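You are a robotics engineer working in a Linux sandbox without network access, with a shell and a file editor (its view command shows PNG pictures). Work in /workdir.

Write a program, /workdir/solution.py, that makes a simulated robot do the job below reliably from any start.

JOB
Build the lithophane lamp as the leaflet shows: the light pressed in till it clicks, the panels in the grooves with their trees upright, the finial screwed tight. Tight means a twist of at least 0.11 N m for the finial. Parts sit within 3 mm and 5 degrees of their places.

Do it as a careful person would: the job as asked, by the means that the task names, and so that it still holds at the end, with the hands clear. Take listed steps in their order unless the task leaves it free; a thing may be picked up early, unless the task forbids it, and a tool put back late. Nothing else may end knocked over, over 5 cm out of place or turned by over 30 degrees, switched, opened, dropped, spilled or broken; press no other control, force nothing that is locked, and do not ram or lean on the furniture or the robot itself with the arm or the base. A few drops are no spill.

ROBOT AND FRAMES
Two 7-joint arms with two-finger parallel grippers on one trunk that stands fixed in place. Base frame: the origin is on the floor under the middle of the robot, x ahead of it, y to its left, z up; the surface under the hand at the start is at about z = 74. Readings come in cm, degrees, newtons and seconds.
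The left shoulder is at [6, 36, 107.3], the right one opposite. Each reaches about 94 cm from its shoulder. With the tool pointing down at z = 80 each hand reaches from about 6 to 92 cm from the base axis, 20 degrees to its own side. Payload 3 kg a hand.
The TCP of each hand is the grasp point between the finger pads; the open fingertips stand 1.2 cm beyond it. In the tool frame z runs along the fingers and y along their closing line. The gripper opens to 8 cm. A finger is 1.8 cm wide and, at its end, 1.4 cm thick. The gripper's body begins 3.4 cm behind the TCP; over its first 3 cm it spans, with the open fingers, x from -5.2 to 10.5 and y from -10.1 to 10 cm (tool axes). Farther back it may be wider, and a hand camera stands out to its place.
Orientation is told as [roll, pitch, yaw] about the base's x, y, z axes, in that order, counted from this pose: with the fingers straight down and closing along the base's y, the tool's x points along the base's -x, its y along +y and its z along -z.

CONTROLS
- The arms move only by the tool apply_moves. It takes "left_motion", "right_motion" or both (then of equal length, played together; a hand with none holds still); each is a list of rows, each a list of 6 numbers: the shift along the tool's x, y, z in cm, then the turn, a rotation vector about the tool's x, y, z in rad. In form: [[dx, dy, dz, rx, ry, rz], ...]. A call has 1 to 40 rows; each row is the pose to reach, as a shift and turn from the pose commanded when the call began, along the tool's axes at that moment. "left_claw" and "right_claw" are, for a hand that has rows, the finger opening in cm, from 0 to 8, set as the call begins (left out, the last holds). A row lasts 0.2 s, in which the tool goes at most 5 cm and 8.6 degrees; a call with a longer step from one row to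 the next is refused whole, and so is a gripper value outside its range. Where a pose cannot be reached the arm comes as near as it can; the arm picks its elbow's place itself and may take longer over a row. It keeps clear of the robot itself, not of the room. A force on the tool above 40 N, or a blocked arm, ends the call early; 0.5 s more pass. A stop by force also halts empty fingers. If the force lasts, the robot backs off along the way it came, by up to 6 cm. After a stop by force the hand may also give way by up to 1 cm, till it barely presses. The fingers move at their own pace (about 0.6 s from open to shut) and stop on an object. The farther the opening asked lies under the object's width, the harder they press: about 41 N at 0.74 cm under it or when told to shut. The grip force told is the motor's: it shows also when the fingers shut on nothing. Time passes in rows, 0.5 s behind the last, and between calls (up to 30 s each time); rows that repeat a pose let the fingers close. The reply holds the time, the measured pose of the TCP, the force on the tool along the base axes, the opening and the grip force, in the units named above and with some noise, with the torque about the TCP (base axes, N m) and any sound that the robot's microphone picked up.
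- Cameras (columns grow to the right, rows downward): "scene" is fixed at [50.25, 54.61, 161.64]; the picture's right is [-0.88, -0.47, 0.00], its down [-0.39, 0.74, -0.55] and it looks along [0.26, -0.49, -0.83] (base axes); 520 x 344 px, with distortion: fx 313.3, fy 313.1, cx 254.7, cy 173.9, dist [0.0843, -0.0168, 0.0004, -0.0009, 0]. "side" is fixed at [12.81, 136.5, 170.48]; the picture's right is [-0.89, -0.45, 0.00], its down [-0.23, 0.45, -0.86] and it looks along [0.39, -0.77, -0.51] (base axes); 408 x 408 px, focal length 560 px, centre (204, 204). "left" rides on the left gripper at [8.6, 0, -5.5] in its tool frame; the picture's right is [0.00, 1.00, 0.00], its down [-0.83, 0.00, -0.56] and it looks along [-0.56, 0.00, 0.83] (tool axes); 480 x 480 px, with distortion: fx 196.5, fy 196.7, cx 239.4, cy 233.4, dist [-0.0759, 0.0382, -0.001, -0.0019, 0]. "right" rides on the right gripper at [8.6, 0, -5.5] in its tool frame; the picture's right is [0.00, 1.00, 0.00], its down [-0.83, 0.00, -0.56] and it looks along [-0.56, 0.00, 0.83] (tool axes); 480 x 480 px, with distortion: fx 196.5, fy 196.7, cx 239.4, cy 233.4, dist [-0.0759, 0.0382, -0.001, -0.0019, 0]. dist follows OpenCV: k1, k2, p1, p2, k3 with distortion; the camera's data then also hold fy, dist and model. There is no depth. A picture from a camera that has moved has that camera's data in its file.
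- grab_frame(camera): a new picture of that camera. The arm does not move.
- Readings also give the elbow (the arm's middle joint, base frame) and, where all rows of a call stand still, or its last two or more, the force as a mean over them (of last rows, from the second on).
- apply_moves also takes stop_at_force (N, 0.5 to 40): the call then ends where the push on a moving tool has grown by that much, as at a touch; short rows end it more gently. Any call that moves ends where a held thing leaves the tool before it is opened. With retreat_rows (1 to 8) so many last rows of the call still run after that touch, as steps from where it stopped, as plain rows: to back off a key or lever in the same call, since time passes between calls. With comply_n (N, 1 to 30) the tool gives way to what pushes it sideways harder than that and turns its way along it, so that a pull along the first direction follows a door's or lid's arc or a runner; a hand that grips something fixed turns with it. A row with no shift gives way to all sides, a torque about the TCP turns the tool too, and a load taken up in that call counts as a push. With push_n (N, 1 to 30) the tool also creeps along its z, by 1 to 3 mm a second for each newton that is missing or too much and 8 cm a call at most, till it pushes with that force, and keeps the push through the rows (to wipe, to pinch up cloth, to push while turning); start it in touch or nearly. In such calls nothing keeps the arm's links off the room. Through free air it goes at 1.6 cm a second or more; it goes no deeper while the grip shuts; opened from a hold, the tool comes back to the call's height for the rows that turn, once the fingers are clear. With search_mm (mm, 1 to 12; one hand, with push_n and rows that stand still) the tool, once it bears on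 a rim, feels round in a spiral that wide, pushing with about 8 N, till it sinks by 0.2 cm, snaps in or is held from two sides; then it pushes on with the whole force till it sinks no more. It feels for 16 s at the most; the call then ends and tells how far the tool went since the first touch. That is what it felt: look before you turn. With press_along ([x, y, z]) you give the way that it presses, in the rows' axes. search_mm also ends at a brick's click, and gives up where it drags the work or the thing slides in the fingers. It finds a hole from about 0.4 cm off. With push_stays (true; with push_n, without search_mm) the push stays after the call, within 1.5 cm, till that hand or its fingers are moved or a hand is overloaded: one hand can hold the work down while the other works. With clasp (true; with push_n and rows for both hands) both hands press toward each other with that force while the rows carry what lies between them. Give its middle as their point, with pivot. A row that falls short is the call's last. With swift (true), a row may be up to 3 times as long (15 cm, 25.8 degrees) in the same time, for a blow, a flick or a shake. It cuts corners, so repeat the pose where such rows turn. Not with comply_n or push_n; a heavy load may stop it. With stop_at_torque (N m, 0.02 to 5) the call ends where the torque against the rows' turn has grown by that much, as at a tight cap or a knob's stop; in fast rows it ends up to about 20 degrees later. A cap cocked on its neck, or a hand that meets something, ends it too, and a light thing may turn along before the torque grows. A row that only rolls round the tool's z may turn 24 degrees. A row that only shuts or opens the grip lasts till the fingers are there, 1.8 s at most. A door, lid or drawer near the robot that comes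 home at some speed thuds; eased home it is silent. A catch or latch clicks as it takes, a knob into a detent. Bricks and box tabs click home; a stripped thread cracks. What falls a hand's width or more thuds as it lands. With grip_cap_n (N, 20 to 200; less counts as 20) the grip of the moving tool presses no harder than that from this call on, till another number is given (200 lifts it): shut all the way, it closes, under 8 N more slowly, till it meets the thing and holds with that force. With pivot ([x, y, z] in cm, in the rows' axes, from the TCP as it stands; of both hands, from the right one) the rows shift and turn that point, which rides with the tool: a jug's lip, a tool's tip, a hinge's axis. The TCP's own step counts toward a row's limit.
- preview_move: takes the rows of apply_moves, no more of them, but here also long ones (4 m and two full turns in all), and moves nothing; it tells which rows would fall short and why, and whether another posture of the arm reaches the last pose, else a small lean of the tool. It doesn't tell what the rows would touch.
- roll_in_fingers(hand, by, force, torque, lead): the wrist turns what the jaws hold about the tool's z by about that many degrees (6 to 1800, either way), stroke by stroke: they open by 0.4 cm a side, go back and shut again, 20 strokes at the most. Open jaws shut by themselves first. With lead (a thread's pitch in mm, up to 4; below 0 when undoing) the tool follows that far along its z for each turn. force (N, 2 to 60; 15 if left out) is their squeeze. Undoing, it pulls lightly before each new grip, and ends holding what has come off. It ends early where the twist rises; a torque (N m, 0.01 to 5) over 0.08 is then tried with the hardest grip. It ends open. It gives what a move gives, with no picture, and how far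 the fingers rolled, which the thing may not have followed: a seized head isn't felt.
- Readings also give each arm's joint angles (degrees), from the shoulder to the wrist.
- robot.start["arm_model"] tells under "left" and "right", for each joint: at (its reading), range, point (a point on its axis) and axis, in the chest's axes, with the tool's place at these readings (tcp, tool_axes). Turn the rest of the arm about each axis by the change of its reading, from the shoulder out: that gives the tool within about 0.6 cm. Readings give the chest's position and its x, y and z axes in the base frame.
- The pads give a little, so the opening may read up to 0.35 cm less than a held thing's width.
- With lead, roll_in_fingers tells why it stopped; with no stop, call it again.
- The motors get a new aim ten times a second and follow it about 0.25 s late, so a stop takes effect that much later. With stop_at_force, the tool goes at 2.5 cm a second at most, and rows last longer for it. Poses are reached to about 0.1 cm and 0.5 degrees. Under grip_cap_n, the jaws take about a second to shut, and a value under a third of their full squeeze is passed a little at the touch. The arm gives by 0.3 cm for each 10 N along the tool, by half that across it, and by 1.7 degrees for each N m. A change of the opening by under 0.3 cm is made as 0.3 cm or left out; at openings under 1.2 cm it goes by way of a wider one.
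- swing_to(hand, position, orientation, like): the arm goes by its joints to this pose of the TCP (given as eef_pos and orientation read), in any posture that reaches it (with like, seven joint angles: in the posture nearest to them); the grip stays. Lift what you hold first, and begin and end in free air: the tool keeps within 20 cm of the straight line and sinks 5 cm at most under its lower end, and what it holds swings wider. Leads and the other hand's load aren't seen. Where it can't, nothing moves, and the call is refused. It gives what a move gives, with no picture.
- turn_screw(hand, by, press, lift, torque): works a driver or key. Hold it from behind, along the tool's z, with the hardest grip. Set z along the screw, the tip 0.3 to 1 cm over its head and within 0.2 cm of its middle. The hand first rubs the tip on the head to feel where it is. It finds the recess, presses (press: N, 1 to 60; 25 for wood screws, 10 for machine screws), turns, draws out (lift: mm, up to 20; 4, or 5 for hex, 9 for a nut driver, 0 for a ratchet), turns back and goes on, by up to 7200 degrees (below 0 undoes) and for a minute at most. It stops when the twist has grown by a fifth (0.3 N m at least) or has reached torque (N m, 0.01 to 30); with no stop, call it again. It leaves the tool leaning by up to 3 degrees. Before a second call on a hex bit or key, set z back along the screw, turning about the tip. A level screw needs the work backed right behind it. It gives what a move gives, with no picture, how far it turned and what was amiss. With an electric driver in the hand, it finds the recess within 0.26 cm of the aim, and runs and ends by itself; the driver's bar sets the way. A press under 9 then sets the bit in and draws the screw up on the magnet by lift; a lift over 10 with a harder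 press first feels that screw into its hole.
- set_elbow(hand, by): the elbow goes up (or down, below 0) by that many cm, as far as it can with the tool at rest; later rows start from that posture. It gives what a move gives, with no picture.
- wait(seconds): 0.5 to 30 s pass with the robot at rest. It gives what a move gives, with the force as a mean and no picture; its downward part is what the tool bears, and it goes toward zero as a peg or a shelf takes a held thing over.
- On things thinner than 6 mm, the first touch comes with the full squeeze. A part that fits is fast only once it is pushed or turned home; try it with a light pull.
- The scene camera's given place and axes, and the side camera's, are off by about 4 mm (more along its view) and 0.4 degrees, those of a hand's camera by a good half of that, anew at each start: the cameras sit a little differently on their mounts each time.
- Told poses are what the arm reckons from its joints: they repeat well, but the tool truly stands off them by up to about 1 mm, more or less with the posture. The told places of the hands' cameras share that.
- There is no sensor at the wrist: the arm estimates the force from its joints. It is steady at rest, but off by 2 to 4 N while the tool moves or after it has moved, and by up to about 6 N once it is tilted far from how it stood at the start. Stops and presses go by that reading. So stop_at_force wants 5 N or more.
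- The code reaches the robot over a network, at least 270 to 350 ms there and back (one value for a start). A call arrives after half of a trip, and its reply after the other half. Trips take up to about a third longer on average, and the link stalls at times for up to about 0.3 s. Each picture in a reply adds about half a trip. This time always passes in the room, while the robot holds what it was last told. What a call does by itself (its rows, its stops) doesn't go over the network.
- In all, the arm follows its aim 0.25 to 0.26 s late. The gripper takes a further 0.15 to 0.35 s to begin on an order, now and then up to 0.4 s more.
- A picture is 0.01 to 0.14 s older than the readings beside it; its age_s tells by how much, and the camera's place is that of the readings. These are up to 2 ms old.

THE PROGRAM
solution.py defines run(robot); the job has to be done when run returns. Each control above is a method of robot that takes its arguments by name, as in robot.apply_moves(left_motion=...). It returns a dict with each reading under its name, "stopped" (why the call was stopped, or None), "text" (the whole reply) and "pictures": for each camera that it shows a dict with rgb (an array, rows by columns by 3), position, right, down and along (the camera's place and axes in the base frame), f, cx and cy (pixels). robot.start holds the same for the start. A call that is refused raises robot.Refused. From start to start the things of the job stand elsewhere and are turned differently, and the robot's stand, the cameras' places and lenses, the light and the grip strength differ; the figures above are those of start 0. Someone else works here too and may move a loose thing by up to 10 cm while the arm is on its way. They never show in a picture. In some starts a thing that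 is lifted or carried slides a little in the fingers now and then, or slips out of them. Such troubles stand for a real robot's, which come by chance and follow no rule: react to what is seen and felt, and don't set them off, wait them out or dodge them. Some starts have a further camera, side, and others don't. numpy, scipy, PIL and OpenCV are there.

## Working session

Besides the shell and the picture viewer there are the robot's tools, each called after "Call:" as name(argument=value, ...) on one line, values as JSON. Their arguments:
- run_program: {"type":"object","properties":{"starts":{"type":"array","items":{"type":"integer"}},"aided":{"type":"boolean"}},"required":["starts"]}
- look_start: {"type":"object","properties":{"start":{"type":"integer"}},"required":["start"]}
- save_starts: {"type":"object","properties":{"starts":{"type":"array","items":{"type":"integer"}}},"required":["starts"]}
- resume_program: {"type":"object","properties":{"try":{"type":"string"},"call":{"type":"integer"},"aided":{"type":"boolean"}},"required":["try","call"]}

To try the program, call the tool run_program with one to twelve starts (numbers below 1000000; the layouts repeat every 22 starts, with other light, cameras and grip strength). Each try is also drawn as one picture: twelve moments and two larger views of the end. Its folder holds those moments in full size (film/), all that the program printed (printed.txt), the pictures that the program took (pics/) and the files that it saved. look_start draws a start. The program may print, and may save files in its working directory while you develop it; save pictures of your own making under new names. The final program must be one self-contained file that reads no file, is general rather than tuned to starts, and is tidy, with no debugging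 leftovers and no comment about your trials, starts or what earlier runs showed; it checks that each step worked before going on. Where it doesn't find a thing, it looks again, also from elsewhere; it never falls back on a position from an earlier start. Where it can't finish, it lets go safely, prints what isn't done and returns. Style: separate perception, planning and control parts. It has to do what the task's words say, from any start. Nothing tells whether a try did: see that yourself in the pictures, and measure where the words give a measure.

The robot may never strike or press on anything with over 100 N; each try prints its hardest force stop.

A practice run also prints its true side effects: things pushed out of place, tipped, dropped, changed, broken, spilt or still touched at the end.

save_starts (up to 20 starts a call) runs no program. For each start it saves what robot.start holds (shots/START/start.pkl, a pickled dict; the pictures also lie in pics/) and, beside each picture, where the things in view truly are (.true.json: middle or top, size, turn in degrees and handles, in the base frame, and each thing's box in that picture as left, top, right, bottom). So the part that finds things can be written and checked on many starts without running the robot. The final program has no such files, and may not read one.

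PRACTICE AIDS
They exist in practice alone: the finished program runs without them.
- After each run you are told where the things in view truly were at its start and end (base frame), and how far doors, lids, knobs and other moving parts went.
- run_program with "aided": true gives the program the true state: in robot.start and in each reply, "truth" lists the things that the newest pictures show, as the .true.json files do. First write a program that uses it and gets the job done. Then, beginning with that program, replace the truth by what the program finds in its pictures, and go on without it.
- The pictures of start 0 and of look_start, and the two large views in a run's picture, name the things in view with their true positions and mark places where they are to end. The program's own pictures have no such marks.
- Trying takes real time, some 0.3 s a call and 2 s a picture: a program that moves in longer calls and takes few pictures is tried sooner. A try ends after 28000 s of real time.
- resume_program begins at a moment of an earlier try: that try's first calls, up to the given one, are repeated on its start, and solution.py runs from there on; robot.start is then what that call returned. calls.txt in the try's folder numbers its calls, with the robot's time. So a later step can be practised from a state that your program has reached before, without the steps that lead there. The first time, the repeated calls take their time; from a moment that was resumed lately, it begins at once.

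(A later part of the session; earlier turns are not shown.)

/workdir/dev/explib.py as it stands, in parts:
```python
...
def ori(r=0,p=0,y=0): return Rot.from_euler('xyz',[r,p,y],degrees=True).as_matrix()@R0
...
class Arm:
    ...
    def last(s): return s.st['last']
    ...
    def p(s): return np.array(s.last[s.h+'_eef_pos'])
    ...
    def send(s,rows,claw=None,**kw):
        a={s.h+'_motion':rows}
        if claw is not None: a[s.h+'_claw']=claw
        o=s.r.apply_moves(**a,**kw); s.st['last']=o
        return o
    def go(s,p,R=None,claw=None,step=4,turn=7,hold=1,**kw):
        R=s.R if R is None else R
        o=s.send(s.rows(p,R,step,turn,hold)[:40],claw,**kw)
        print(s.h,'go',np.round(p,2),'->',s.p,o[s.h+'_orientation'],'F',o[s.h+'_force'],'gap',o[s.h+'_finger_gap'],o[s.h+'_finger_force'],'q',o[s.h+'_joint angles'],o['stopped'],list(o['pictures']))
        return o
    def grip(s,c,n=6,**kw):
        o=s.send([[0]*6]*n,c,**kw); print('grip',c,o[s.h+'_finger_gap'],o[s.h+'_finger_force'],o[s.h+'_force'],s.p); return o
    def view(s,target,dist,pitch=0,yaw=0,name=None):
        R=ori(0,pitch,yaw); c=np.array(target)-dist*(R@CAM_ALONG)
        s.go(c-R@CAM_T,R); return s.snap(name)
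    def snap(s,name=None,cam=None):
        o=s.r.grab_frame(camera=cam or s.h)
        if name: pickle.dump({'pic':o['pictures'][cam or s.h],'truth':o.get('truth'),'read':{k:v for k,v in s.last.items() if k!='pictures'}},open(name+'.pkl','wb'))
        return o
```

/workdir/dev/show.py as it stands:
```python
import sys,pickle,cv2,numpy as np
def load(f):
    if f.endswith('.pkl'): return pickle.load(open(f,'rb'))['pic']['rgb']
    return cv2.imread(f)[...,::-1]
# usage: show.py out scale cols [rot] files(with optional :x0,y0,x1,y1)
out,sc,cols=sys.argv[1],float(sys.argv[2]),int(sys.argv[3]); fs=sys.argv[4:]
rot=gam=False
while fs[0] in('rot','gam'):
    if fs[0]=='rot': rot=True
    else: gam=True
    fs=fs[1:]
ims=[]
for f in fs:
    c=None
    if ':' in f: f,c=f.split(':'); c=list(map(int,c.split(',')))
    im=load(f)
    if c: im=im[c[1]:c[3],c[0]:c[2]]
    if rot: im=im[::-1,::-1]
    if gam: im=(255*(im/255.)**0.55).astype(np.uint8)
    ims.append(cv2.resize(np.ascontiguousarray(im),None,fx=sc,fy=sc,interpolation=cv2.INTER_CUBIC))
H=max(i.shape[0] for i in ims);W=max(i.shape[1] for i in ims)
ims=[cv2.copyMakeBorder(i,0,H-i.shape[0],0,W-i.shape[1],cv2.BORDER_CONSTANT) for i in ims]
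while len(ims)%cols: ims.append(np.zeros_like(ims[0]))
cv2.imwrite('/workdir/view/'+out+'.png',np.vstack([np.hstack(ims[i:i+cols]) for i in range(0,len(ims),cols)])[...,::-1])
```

View /workdir/view/a.png

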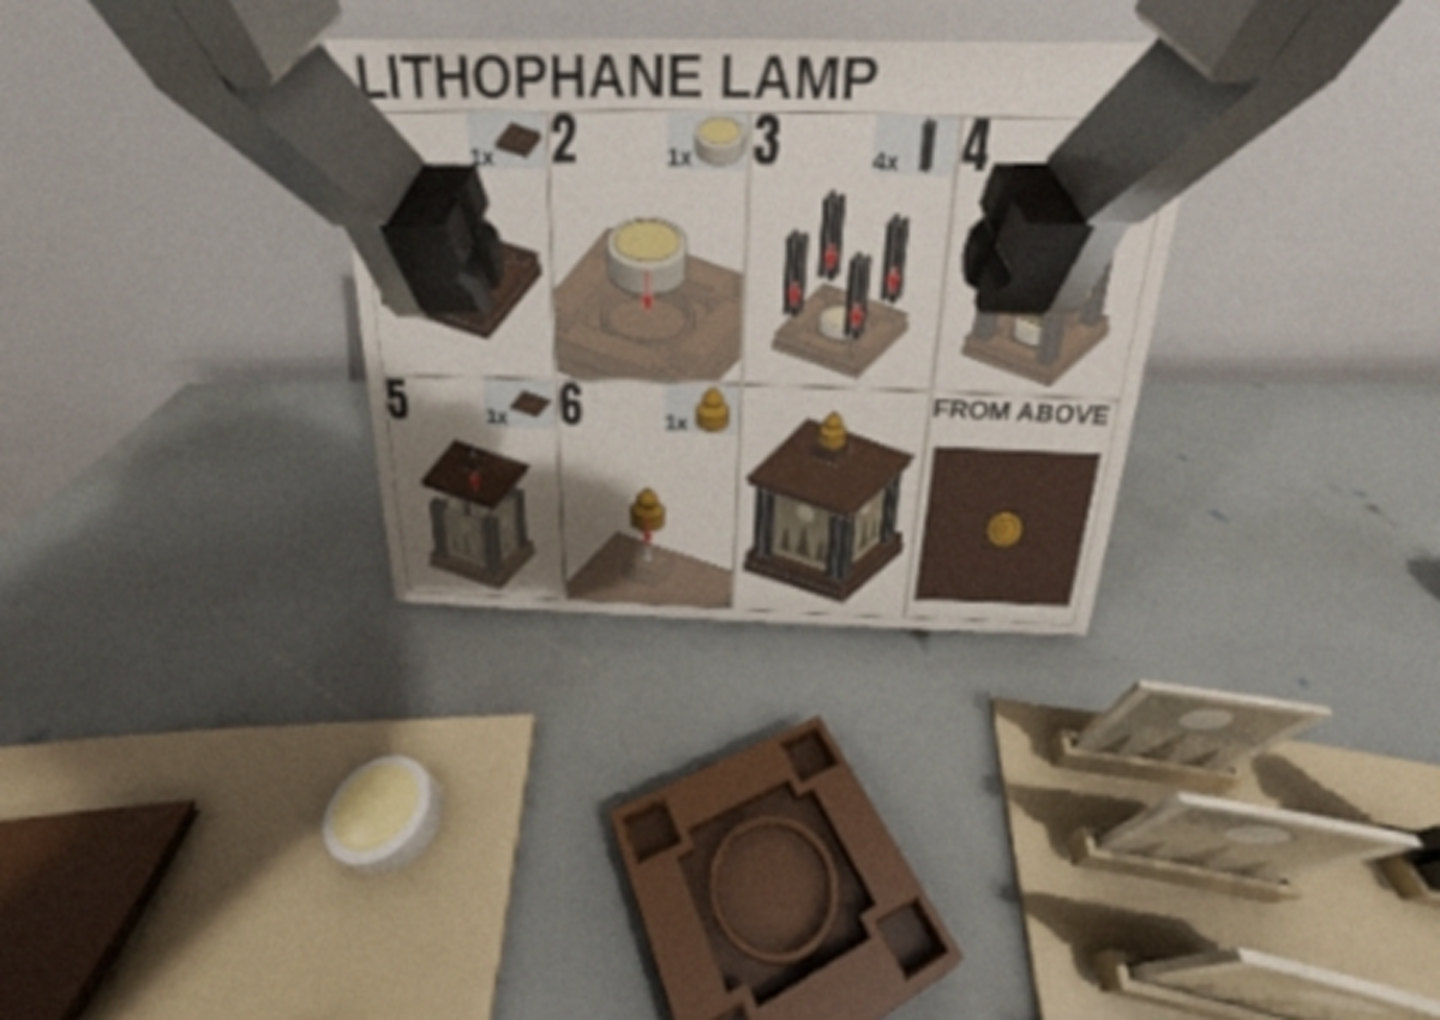

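View /workdir/view/b.png

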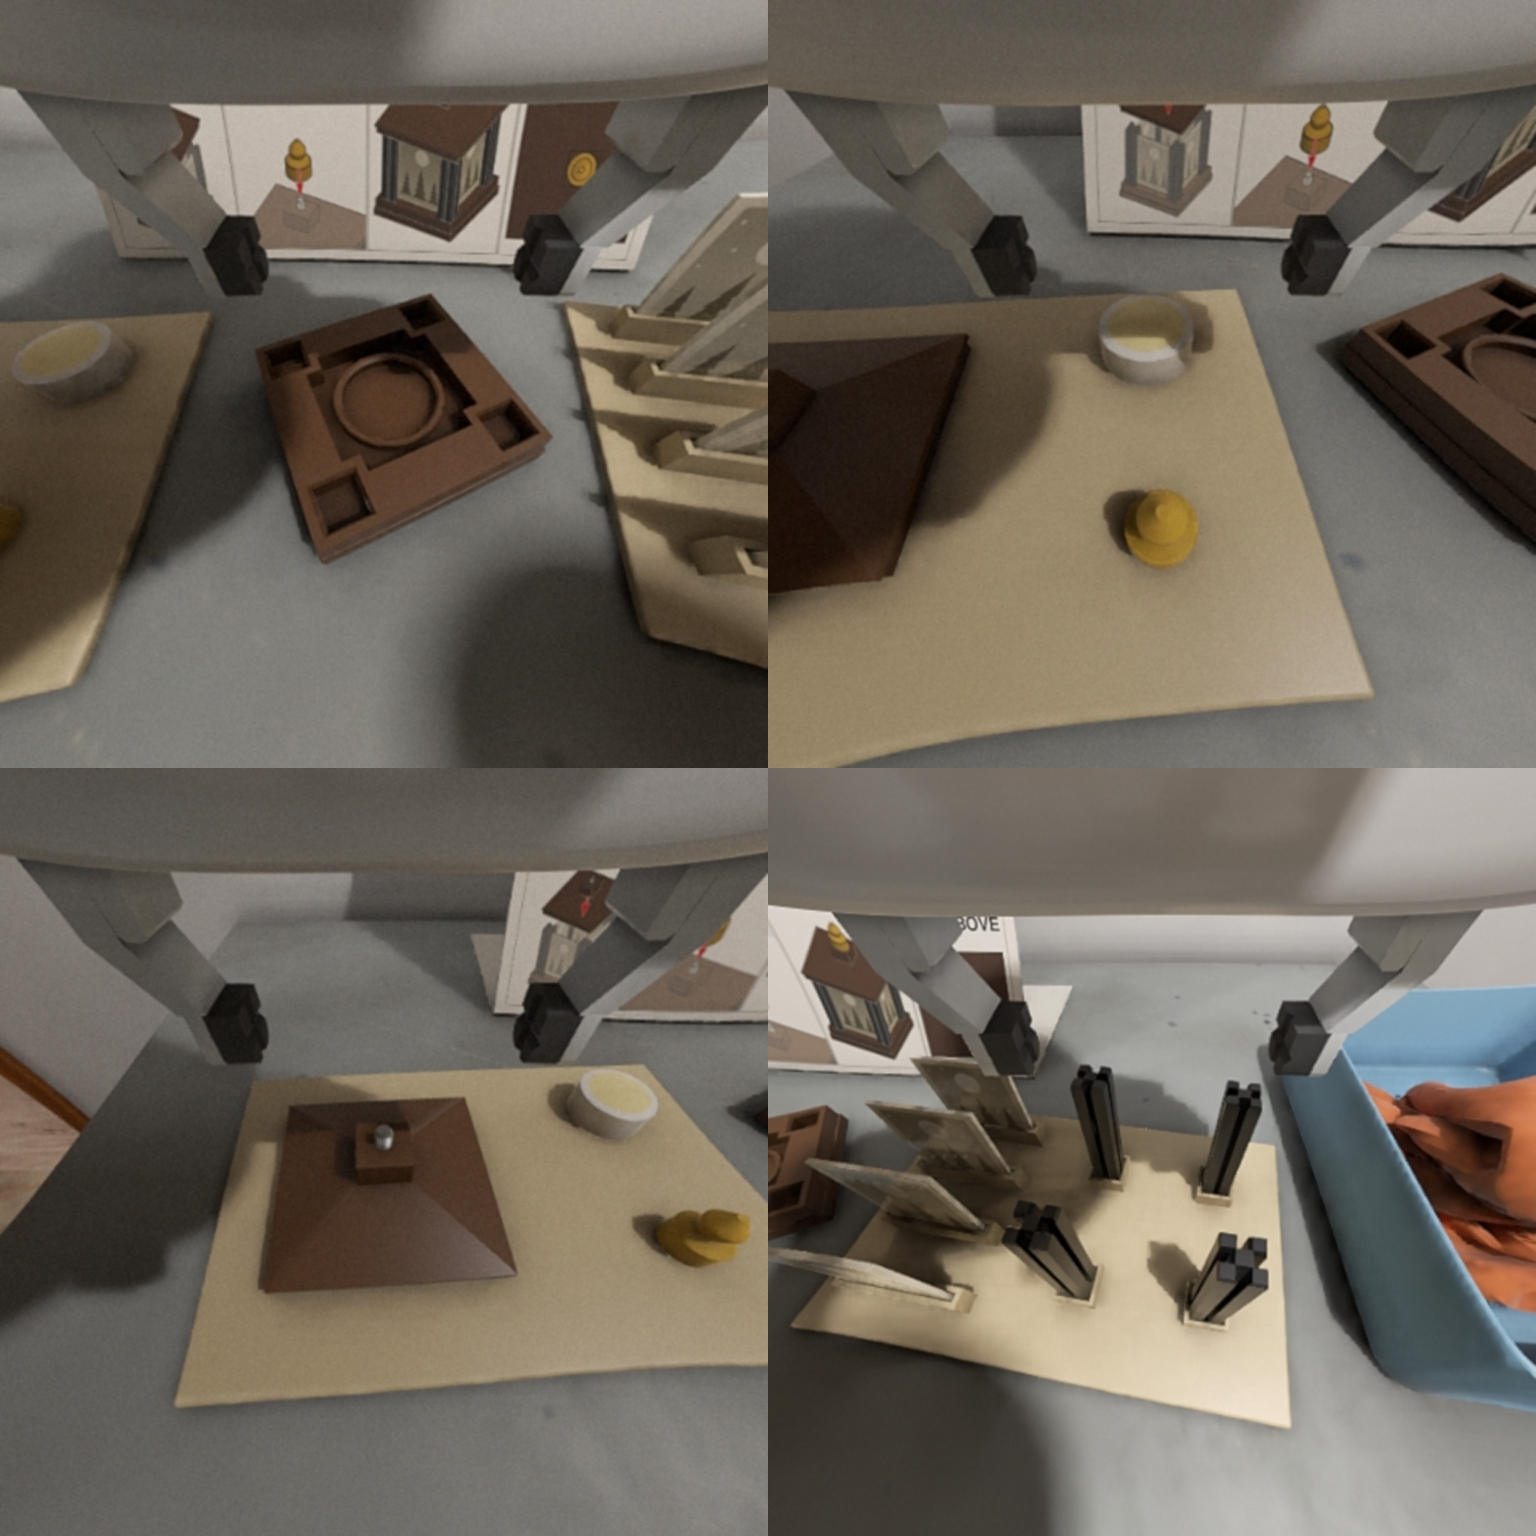

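View /workdir/view/c.png

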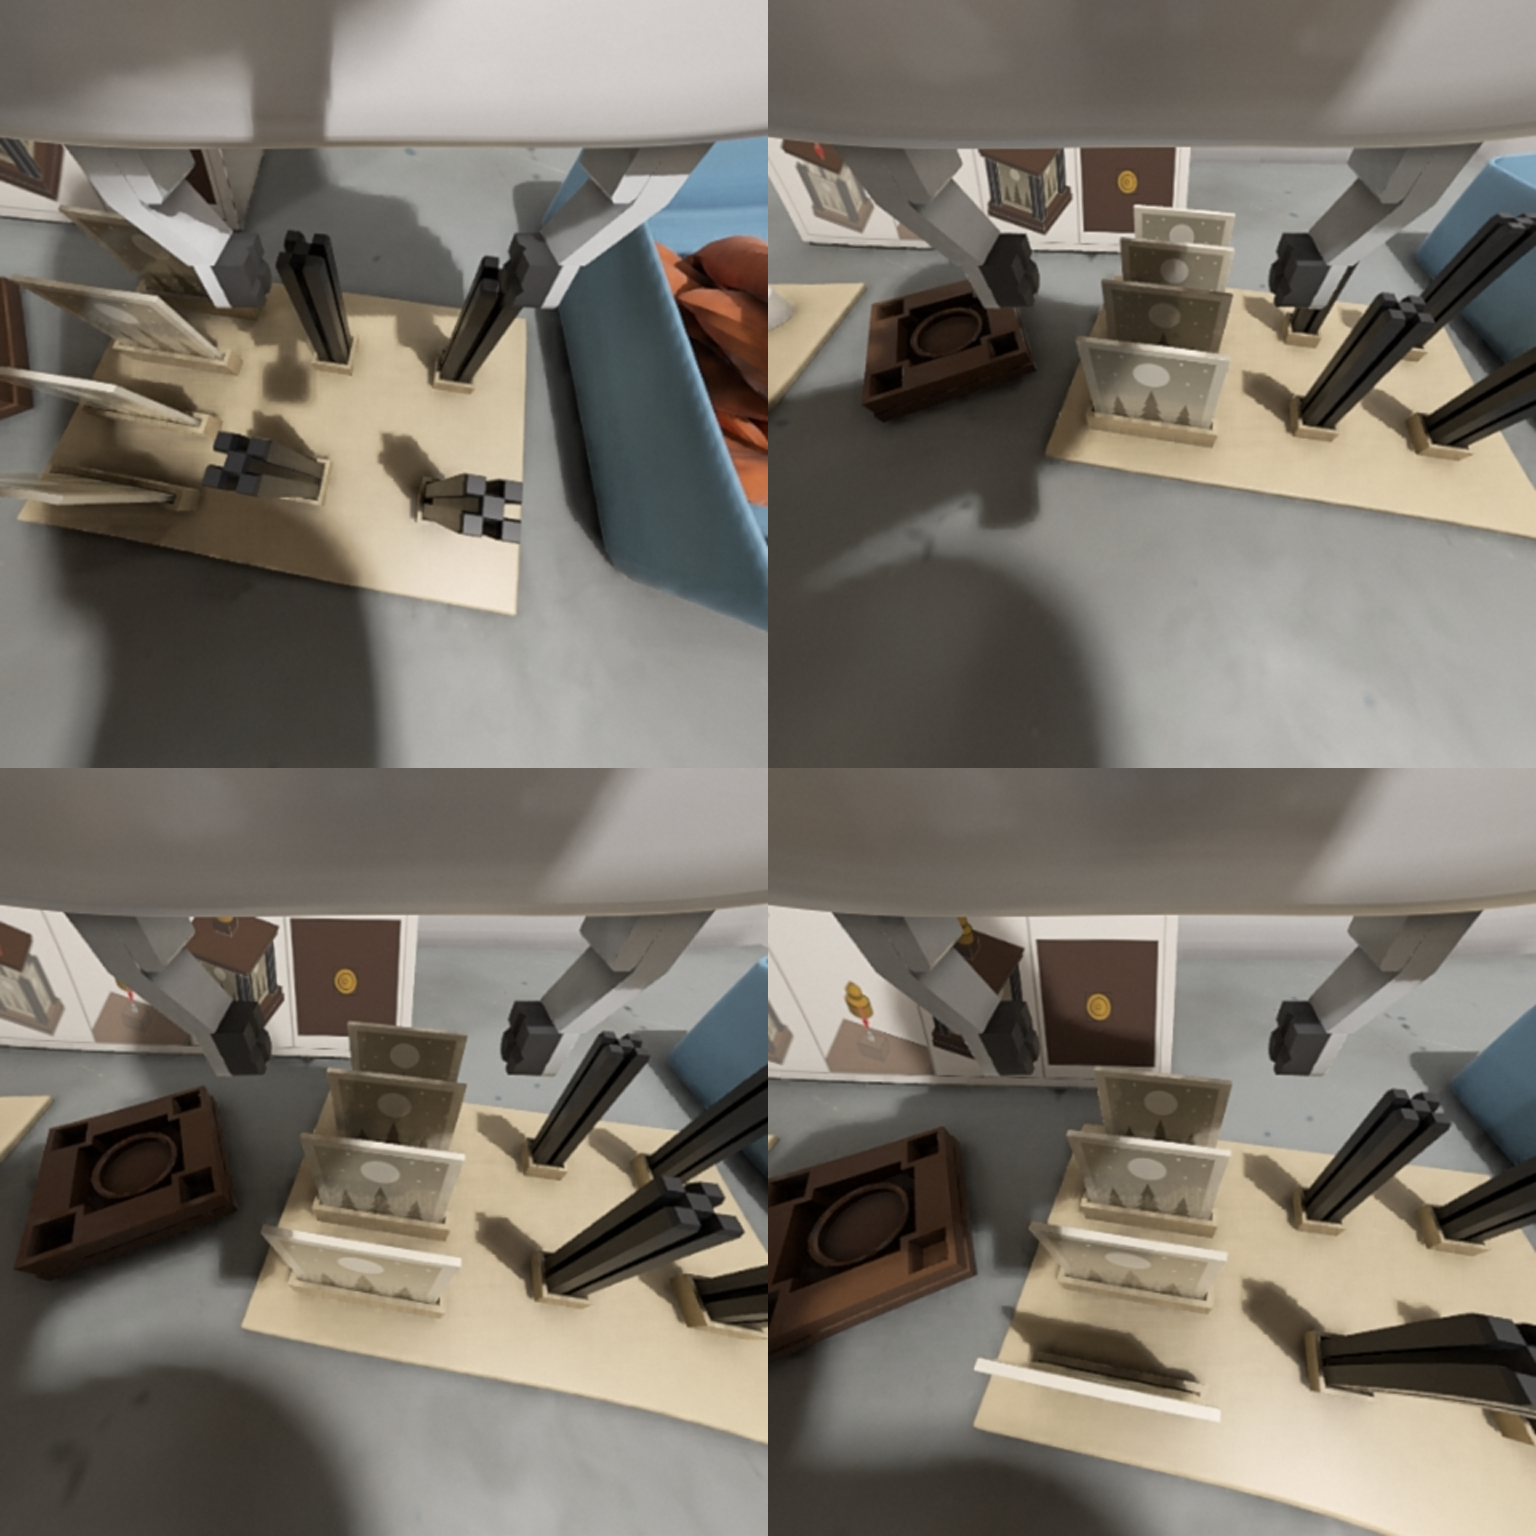

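```bash
cd /workdir; cat > dev/cam.py <<'EOF'
import numpy as np, cv2, pickle
def proj(p,P):
    M=np.array([p['right'],p['down'],p['along']]); q=(np.asarray(P,float)-p['position'])@M.T
    x,y=q[...,0]/q[...,2],q[...,1]/q[...,2]; k1,k2,p1,p2,k3=p.get('dist',np.zeros(5)); r=x*x+y*y
    g=1+r*(k1+r*(k2+r*k3))
    return np.stack([p['f']*(x*g+2*p1*x*y+p2*(r+2*x*x))+p['cx'],p.get('fy',p['f'])*(y*g+p1*(r+2*y*y)+2*p2*x*y)+p['cy']],-1)
def rect(p,c,u,v,hw,hh,s=60,gam=0.6,grid=True):
    a=(np.arange(int(2*hw*s))+.5)/s-hw; b=(np.arange(int(2*hh*s))+.5)/s-hh
    P=np.array(c)+a[None,:,None]*np.array(u)+b[:,None,None]*np.array(v)
    m=proj(p,P).astype(np.float32)
    im=cv2.remap(p['rgb'],m[...,0],m[...,1],cv2.INTER_CUBIC)
    im=(255*(im/255.)**gam).astype(np.uint8)
    if grid:
        for i in range(-int(hw),int(hw)+1):
            for j in range(-int(hh),int(hh)+1):
                cv2.circle(im,(int((i+hw)*s),int((j+hh)*s)),2 if (i or j) else 4,(0,255,0),-1)
    return im
def top(p,c,yaw,hw,s=60,**k):
    a=np.radians(yaw); return rect(p,c,[np.cos(a),np.sin(a),0],[np.sin(a),-np.cos(a),0],hw,hw,s,**k)
def ld(f): return pickle.load(open(f,'rb'))['pic']
EOF
python3 -c "
import sys; sys.path.insert(0,'dev')
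from cam import *
d='runs/004_start0/'
a=top(ld(d+'base0.pkl'),[81,8.7,76.4],-65,6.5)
b=top(ld(d+'roof0.pkl'),[78.1,41.2,75.6],-86,6.5)
c=top(ld(d+'post1.pkl'),[72.5,-26.2,84.6],-99,1.625,240)
e=top(ld(d+'panel2.pkl'),[73.1,-7.6,82.6],-99,4.875,80)
cv2.imwrite('view/a.png',np.vstack([np.hstack([a,b]),np.hstack([c,e])])[...,::-1])
"
```

```text
(no output)
```

View /workdir/view/a.png

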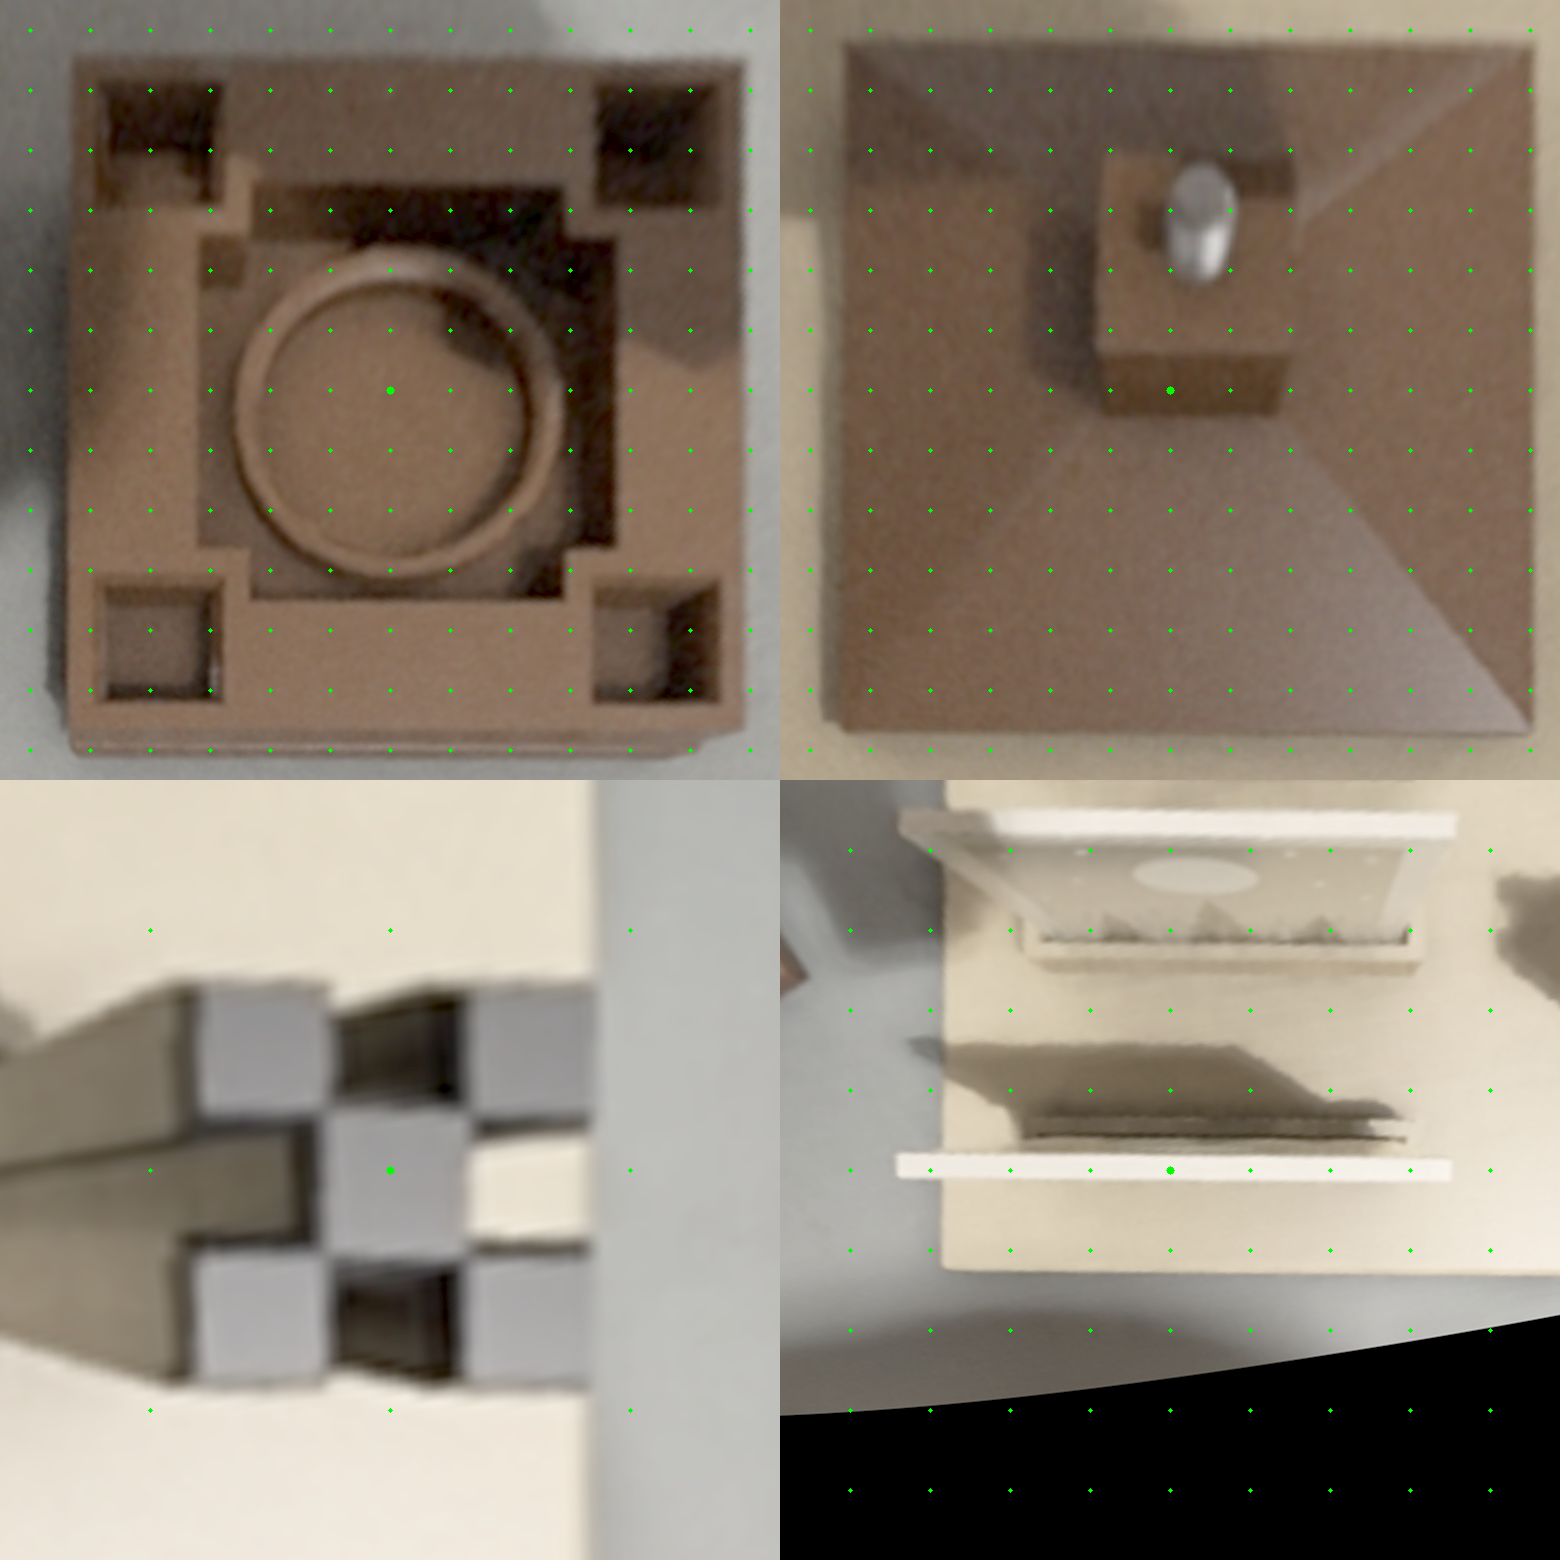

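```bash
cd /workdir; cat >> dev/explib.py <<'EOF'
def tool(yaw=0,tilt=0): return ori(0,-tilt,yaw)
def fine(A,p,R,n=2,**kw):
    for i in range(n): o=A.go(p,R,**kw)
    return o
def Z(z): return np.array([0,0,z])
def rz(a): return Rot.from_euler('z',a,degrees=True).as_matrix()
def extra(o):
    print('   >>',[l for l in o['text'].split('\n') if not l.startswith(('left_','right_','chest','time_s'))],[k for k in o if not k.startswith(('left_','right_','chest','time_s'))], o.get('left_torque'), o.get('right_torque'))
def tr(o,names=None):
    for t in o['truth']:
        if names is None or t['name'] in names: print('   T',t['name'],t['centre'],t.get('yaw'),t.get('tilt'),t.get('foot_top_z'))
EOF
cat dev/explib.py > solution.py; cat >> solution.py <<'EOF'
def run(robot):
    st={'last':robot.start}
    L=Arm(robot,'left',st); Rr=Arm(robot,'right',st)
    T=robot.start['truth']
    get=lambda n:[t for t in T if t['name']==n]
    base=np.array(get('lamp base')[0]['centre']); by=get('lamp base')[0]['yaw']+90
    puck=np.array(get('puck light')[0]['centre'])
    R=tool(0,8)
    fine(L,puck+Z(5),R,4); L.snap('puck_a')
    fine(L,puck+Z(1.2),R); L.snap('puck_b'); extra(L.grip(0)); L.snap('puck_c')
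    L.go(puck+Z(6),R); 
    R=tool(by,8)
    fine(L,base+Z(5),R); tr(L.snap('puck_d'),['puck light'])
    extra(L.go(base+Z(1.9),R,step=0.3,stop_at_force=6)); tr(L.snap('puck_e'),['puck light','lamp base'])
    L.grip(6); L.go(base+Z(6),R); L.grip(0);  tr(L.snap('puck_f'),['puck light','lamp base'])
    extra(L.go(base+Z(2.5),R,step=0.3,stop_at_force=6))
    extra(L.send([[0]*6]*12,push_n=28)); print(L.p,L.last['left_force']); tr(L.snap('puck_g'),['puck light','lamp base'])
    L.go(base+Z(6),R); L.grip(6.5)
    fine(L,base+Z(2.55),R); L.grip(0)
    W=np.array([60,2,75.2])
    extra(L.go(base+Z(2.55)+[-8,0,0],R,step=1.5))
    extra(L.go(W+Z(2.55),tool(0,8),step=1.5)); tr(L.snap('drag'),['puck light','lamp base'])
    L.grip(8); L.go(W+Z(8),tool())
    for k,(y,t,d) in enumerate([(0,0,15),(-90,0,15),(-180,0,15),(-180,-25,13),(-45,-30,14),(45,20,16)]):
        if k==1: pass
        L.view(W+Z(1),d,-t,y,f'baseL{k}')
    L.go([60,35,95],ori())
    for k,(y,t,d) in enumerate([(0,0,15),(90,0,15),(180,0,15),(180,-25,13),(45,-30,14),(-45,20,16)]):
        o=Rr.view(W+Z(1),d,-t,y,f'baseR{k}')
    tr(o)
    Rr.go([62,-10,95],ori())
EOF
```

```text
(no output)
```

Call:
run_program(starts=[0], aided=true)

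```text
start 0: the program ran to its end; ended at 97 s after 59 calls; force stops 1, the hardest at 40 N; side effects: none; picture: runs/005_start0/film.png
truly, at the start (base frame, cm): lamp base middle [81.0, 8.7, 75.2], turned -65.0 degrees; grooved post middle [73.7, -18.4, 79.6], turned -99.0 degrees; picture panel middle [73.1, -7.6, 78.6], turned -99.0 degrees; grooved post middle [82.0, -19.7, 79.6], turned -99.0 degrees; picture panel middle [77.4, -8.3, 78.6], turned -99.0 degrees; grooved post middle [72.5, -26.2, 79.6], turned -99.0 degrees; picture panel middle [81.7, -9.0, 78.6], turned -99.0 degrees; grooved post middle [80.7, -27.6, 79.6], turned -99.0 degrees; picture panel middle [86.1, -9.7, 78.6], turned -99.0 degrees; lamp roof middle [78.1, 41.2, 76.9], turned -86.0 degrees; puck light middle [83.6, 26.5, 75.6], turned -86.0 degrees; finial middle [74.6, 25.9, 76.1], turned -86.0 degrees; lamp panel board middle [78.2, -17.1, 75.2], turned -99.0 degrees; lamp roof board middle [78.5, 35.2, 74.3], turned -86.0 degrees; orange t-shirt middle [81.1, -47.2, 77.6], its own corners (two of the hem, then the upper outer ends) [[81.6, -55.1, 74.5], [80.7, -47.9, 74.5], [90.9, -42.2, 74.5], [73.4, -52.6, 74.5]], the middle of its top edge [83.4, -38.8, 74.9], 21% lying open
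truly, at the end (base frame, cm): lamp base middle [60.6, 2.0, 75.2], turned -92.0 degrees; grooved post middle [73.7, -18.4, 79.6], turned -99.0 degrees; picture panel middle [73.1, -7.6, 78.6], turned -99.0 degrees; grooved post middle [82.0, -19.7, 79.6], turned -99.0 degrees; picture panel middle [77.4, -8.3, 78.6], turned -99.0 degrees; grooved post middle [72.5, -26.2, 79.6], turned -99.0 degrees; picture panel middle [81.7, -9.0, 78.6], turned -99.0 degrees; grooved post middle [80.7, -27.6, 79.6], turned -99.0 degrees; picture panel middle [86.1, -9.7, 78.6], turned -99.0 degrees; lamp roof middle [78.1, 41.2, 76.9], turned -86.0 degrees; puck light middle [60.6, 2.0, 76.2], turned -82.0 degrees; finial middle [74.6, 25.9, 76.1], turned -86.0 degrees; lamp panel board middle [78.2, -17.1, 75.2], turned -99.0 degrees; lamp roof board middle [78.5, 35.2, 74.3], turned -86.0 degrees
  80.41] -> [56.59  2.01 80.39] [0.1, 24.6, -179.7] F [1.4, -0.2, -0.9] gap 8.0 0.1 q [15.9, 34.1, 15.8, 118.4, -74.2, 20.7, -83.1] None []
left go [62.59 -0.59 81.1 ] -> [59.1   0.89 80.73] [-1.6, 26.9, -124.7] F [-0.5, 1.1, -0.8] gap 8.0 0.0 q [25.3, 41.1, 15.4, 100.7, -47.9, 53.9, -52.8] None []
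left go [57.87 -0.13 83.33] -> [59.09  0.9  80.71] [-1.7, 26.8, -124.2] F [1.3, 1.0, -1.9] gap 8.0 0.0 q [25.3, 41.2, 15.5, 100.5, -47.5, 54.2, -52.6] None []
left go [60 35 95] -> [59.99 35.02 94.97] [-0.1, -0.1, 0.1] F [0.4, 0.6, -2.4] gap 8.0 0.0 q [-1.1, 7.9, 2.1, 128.0, -0.3, 44.0, 1.3] None []
right go [60.17  2.   83.1 ] -> [60.15  1.97 83.12] [0.0, 0.0, 0.0] F [0.2, -0.3, 0.5] gap 8.0 0.1 q [26.6, 38.1, 9.2, 101.0, -8.6, 41.6, 40.3] None []
right go [60.    2.17 83.1 ] -> [59.98  2.14 83.06] [-0.2, 0.1, 90.1] F [-0.3, -1.0, 0.9] gap 8.0 0.0 q [12.4, 41.1, 25.3, 100.5, -24.2, 43.8, -40.1] None []
right go [59.83  2.   83.1 ] -> [59.87  2.   83.11] [-0.3, -0.3, 179.9] F [0.5, 0.3, 0.3] gap 8.0 0.0 q [-0.4, 46.8, 40.4, 99.5, -38.5, 48.6, -122.2] None []
right go [56.61  2.   80.41] -> [56.65  2.03 80.47] [0.0, 25.1, 179.9] F [2.7, 1.4, 1.4] gap 8.0 0.0 q [15.6, 37.4, 21.0, 113.5, -73.9, 26.0, -82.8] None []
right go [62.59  4.59 81.1 ] -> [62.27  4.52 80.99] [0.2, 30.0, 48.6] F [1.4, 0.2, -0.6] gap 8.0 0.1 q [34.0, 79.0, 12.7, 26.6, -17.2, 104.7, -8.7] None []
right go [57.87  4.13 83.33] -> [57.87  4.06 83.43] [0.3, -20.0, -45.1] F [1.5, 1.5, -0.8] gap 8.0 0.0 q [50.6, 37.2, -10.5, 103.4, -21.2, 40.6, 103.5] None []
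   T lamp base [60.6, 2.0, 75.2] -92.0 0 [74.0, 76.4]
   T grooved post [73.7, -18.4, 79.6] -99.0 0 [74.6, 84.6]
   T picture panel [73.1, -7.6, 78.6] -99.0 0 [74.6, 82.6]
   T grooved post [82.0, -19.7, 79.6] -99.0 0 [74.6, 84.6]
   T picture panel [77.4, -8.3, 78.6] -99.0 0 [74.6, 82.6]
   T grooved post [72.5, -26.2, 79.6] -99.0 0 [74.6, 84.6]
   T picture panel [81.7, -9.0, 78.6] -99.0 0 [74.6, 82.6]
   T grooved post [80.7, -27.6, 79.6] -99.0 0 [74.6, 84.6]
   T picture panel [86.1, -9.7, 78.6] -99.0 0 [74.6, 82.6]
   T lamp roof [78.1, 41.2, 76.9] -86.0 0 [74.6, 79.3]
   T puck light [60.6, 2.0, 76.2] -82.0 0 [75.2, 77.2]
   T finial [74.6, 25.9, 76.1] -86.0 0 [74.6, 77.7]
   T lamp roof board [78.5, 35.2, 74.3] -86.0 0 [74.0, 74.6]
   T lamp panel board [78.2, -17.1, 75.2] -99.0 0 [74.0, 76.4]
right go [ 62 -10  95] -> [61.98 -9.92 95.05] [-0.4, 0.1, 0.1] F [2.9, 0.5, 0.4] gap 8.0 0.0 q [20.1, 19.7, 5.4, 110.6, -2.7, 50.0, 26.7] None []
```

```bash
cd /workdir/runs/005_start0; head -56 printed.txt | cut -c1-330 | sed 's/ q \[[^]]*\]//'; python3 ../../dev/show.py a 1.05 3 rot puck_a.pkl puck_c.pkl puck_d.pkl puck_e.pkl puck_f.pkl puck_g.pkl drag.pkl baseL1.pkl baseR3.pkl
```

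```text
left go [83.6 26.5 80.6] -> [83.57 26.45 80.59] [0.1, -8.1, -0.3] F [0.2, 1.3, -1.6] gap 8.0 0.0 None []
left go [83.6 26.5 80.6] -> [83.65 26.48 80.6 ] [0.0, -8.1, 0.2] F [0.5, 0.5, -1.2] gap 8.0 0.1 None []
left go [83.6 26.5 80.6] -> [83.62 26.56 80.6 ] [-0.2, -7.7, 0.2] F [1.5, 0.5, -1.4] gap 8.0 0.0 None []
left go [83.6 26.5 80.6] -> [83.57 26.44 80.62] [0.1, -8.1, -0.3] F [1.9, 0.0, -2.1] gap 8.0 0.0 None []
left go [83.6 26.5 76.8] -> [83.63 26.54 76.76] [0.0, -8.1, 0.2] F [0.9, 0.9, -0.2] gap 8.0 0.0 None []
left go [83.6 26.5 76.8] -> [83.55 26.49 76.88] [0.0, -8.1, 0.2] F [0.2, 0.6, -0.7] gap 8.0 0.0 None []
grip 0 4.37 41.1 [-0.1, 0.2, -0.2] [83.55 26.49 76.87]
   >> ["left joints allow a turn about the tool's z of: [240.0, -120.0]"] ['stopped', 'text', "left joints allow a turn about the tool's z of", 'truth', 'pictures'] [-0.02, -0.01, -0.11] [-0.19, -0.06, 0.02]
left go [83.6 26.5 81.6] -> [83.62 26.47 81.59] [-0.2, -7.8, -0.1] F [0.5, 0.1, -0.7] gap 4.37 41.3 None []
left go [81.   8.7 80.2] -> [81.05  8.69 80.14] [-0.1, -8.0, 24.8] F [0.5, 0.4, -1.7] gap 4.34 40.1 None []
left go [81.   8.7 80.2] -> [81.06  8.72 80.21] [-0.1, -8.0, 25.3] F [0.8, 0.1, -2.2] gap 4.34 39.8 None []
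   T puck light [81.1, 8.7, 78.6] -57.0 0 [77.6, 79.6]
left go [81.   8.7 77.1] -> [81.02  8.69 78.32] [0.4, -8.0, 25.2] F [1.1, 0.5, -1.2] gap 4.34 39.4 stopped in row 9 (left hand): the force on the tool changed by as much as was asked; the commanded pose now lies on the row's line, as far along as the tool got []
   >> ["left joints allow a turn about the tool's z of: [270.0, -80.0]", "stopped in row 9 (left hand): the force on the tool changed by as much as was asked; the commanded pose now lies on the row's line, as far along as the tool got"] ['stopped', 'text', "left joints allow a turn about the tool's z of", 'stopped in row 9 (left
   T lamp base [81.0, 8.7, 75.2] -65.0 0 [74.0, 76.4]
   T puck light [81.1, 8.7, 76.7] -57.0 0 [75.7, 77.7]
grip 6 6.04 0.0 [1.2, 0.4, -0.9] [81.03  8.69 78.32]
left go [81.   8.7 81.2] -> [81.01  8.75 81.25] [-0.1, -8.0, 24.8] F [-0.5, -0.2, -1.9] gap 6.04 0.2 None []
grip 0 0.0 20.7 [0.0, -0.1, -1.7] [81.    8.76 81.2 ]
   T lamp base [81.0, 8.7, 75.2] -65.0 0 [74.0, 76.4]
   T puck light [81.0, 8.7, 76.3] -56.0 0 [75.3, 77.3]
left go [81.   8.7 77.7] -> [81.02  8.74 78.56] [0.0, -7.9, 24.8] F [0.0, 0.1, 0.5] gap 0.0 20.5 stopped in row 11 (left hand): the force on the tool changed by as much as was asked; the commanded pose now lies on the row's line, as far along as the tool got []
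   >> ["left joints allow a turn about the tool's z of: [270.0, -80.0]", "stopped in row 11 (left hand): the force on the tool changed by as much as was asked; the commanded pose now lies on the row's line, as far along as the tool got"] ['stopped', 'text', "left joints allow a turn about the tool's z of", 'stopped in row 11 (le
   >> ["left joints allow a turn about the tool's z of: [270.0, -80.0]", 'heard: snap', 'stops so far: 1, the hardest at 40 N', 'stopped in row 4 (left hand): the force on the tool passed its limit at 40 N (the readings are from after the stop); the commanded pose is now the measured one'] ['stopped', 'text', "left joints allow 
[81.11  8.7  78.44] [0.6, 0.5, -2.0]
   T lamp base [81.0, 8.7, 75.2] -65.0 0 [74.0, 76.4]
   T puck light [81.0, 8.7, 76.2] -56.0 0 [75.2, 77.2]
left go [81.   8.7 81.2] -> [81.05  8.7  81.17] [-0.3, -8.2, 25.1] F [-0.1, -0.4, -2.1] gap 0.0 0.1 None []
grip 6.5 6.53 0.2 [-0.1, -1.0, -3.1] [81.03  8.71 81.12]
left go [81.    8.7  77.75] -> [80.98  8.7  77.72] [0.2, -8.2, 25.0] F [1.0, 0.7, -1.7] gap 6.53 0.1 None []
left go [81.    8.7  77.75] -> [81.1   8.72 77.75] [0.1, -7.7, 25.1] F [-0.5, 0.7, -1.7] gap 6.53 0.0 None []
grip 0 4.34 41.2 [1.5, -0.9, -0.6] [81.08  8.72 77.78]
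left go [73.    8.7  77.75] -> [72.95  8.72 77.75] [-0.2, -8.0, 25.0] F [2.0, 0.4, -1.2] gap 4.34 41.4 None []
   >> ["left joints allow a turn about the tool's z of: [290.0, -90.0]", 'stops so far: 1, the hardest at 40 N'] ['stopped', 'text', "left joints allow a turn about the tool's z of", 'stops so far', 'truth', 'pictures'] [0.07, 0.28, -0.21] [-0.4, 0.04, 0.1]
left go [60.    2.   77.75] -> [59.92  1.93 77.66] [0.1, -8.3, -0.2] F [-0.5, -0.2, -1.0] gap 4.34 41.3 None []
   >> ["left joints allow a turn about the tool's z of: [280.0, -120.0]", 'stops so far: 1, the hardest at 40 N'] ['stopped', 'text', "left joints allow a turn about the tool's z of", 'stops so far', 'truth', 'pictures'] [0.23, 0.31, -0.15] [-0.54, -0.02, -0.08]
   T lamp base [60.5, 1.9, 75.2] -92.0 0 [74.0, 76.4]
   T puck light [60.5, 1.9, 76.2] -82.0 0 [75.2, 77.2]
grip 8 8.0 0.0 [1.4, -0.4, -1.6] [59.99  1.98 77.67]
left go [60.   2.  83.2] -> [60.07  2.02 83.27] [0.1, 0.2, -0.1] F [0.4, -0.7, -3.0] gap 8.0 0.0 None []
left go [60.17  2.   83.1 ] -> [60.18  1.98 83.05] [0.1, 0.2, -0.1] F [0.3, 1.0, -1.6] gap 8.0 0.0 None []
left go [60.    1.83 83.1 ] -> [59.93  1.87 83.13] [0.1, 0.0, -89.8] F [1.3, 0.9, -1.8] gap 8.0 0.0 None []
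left go [59.83  2.   83.1 ] -> [59.84  1.96 83.12] [0.1, 0.4, 179.9] F [1.0, 0.6, -0.8] gap 8.0 0.1 None []
left go [56.61  2.   80.41] -> [56.59  2.01 80.39] [0.1, 24.6, -179.7] F [1.4, -0.2, -0.9] gap 8.0 0.1 None []
left go [62.59 -0.59 81.1 ] -> [59.1   0.89 80.73] [-1.6, 26.9, -124.7] F [-0.5, 1.1, -0.8] gap 8.0 0.0 None []
left go [57.87 -0.13 83.33] -> [59.09  0.9  80.71] [-1.7, 26.8, -124.2] F [1.3, 1.0, -1.9] gap 8.0 0.0 None []
left go [60 35 95] -> [59.99 35.02 94.97] [-0.1, -0.1, 0.1] F [0.4, 0.6, -2.4] gap 8.0 0.0 None []
right go [60.17  2.   83.1 ] -> [60.15  1.97 83.12] [0.0, 0.0, 0.0] F [0.2, -0.3, 0.5] gap 8.0 0.1 None []
right go [60.    2.17 83.1 ] -> [59.98  2.14 83.06] [-0.2, 0.1, 90.1] F [-0.3, -1.0, 0.9] gap 8.0 0.0 None []
right go [59.83  2.   83.1 ] -> [59.87  2.   83.11] [-0.3, -0.3, 179.9] F [0.5, 0.3, 0.3] gap 8.0 0.0 None []
right go [56.61  2.   80.41] -> [56.65  2.03 80.47] [0.0, 25.1, 179.9] F [2.7, 1.4, 1.4] gap 8.0 0.0 None []
right go [62.59  4.59 81.1 ] -> [62.27  4.52 80.99] [0.2, 30.0, 48.6] F [1.4, 0.2, -0.6] gap 8.0 0.1 None []
right go [57.87  4.13 83.33] -> [57.87  4.06 83.43] [0.3, -20.0, -45.1] F [1.5, 1.5, -0.8] gap 8.0 0.0 None []
   T lamp base [60.6, 2.0, 75.2] -92.0 0 [74.0, 76.4]
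   T grooved post [73.7, -18.4, 79.6] -99.0 0 [74.6, 84.6]
   T picture panel [73.1, -7.6, 78.6] -99.0 0 [74.6, 82.6]
```

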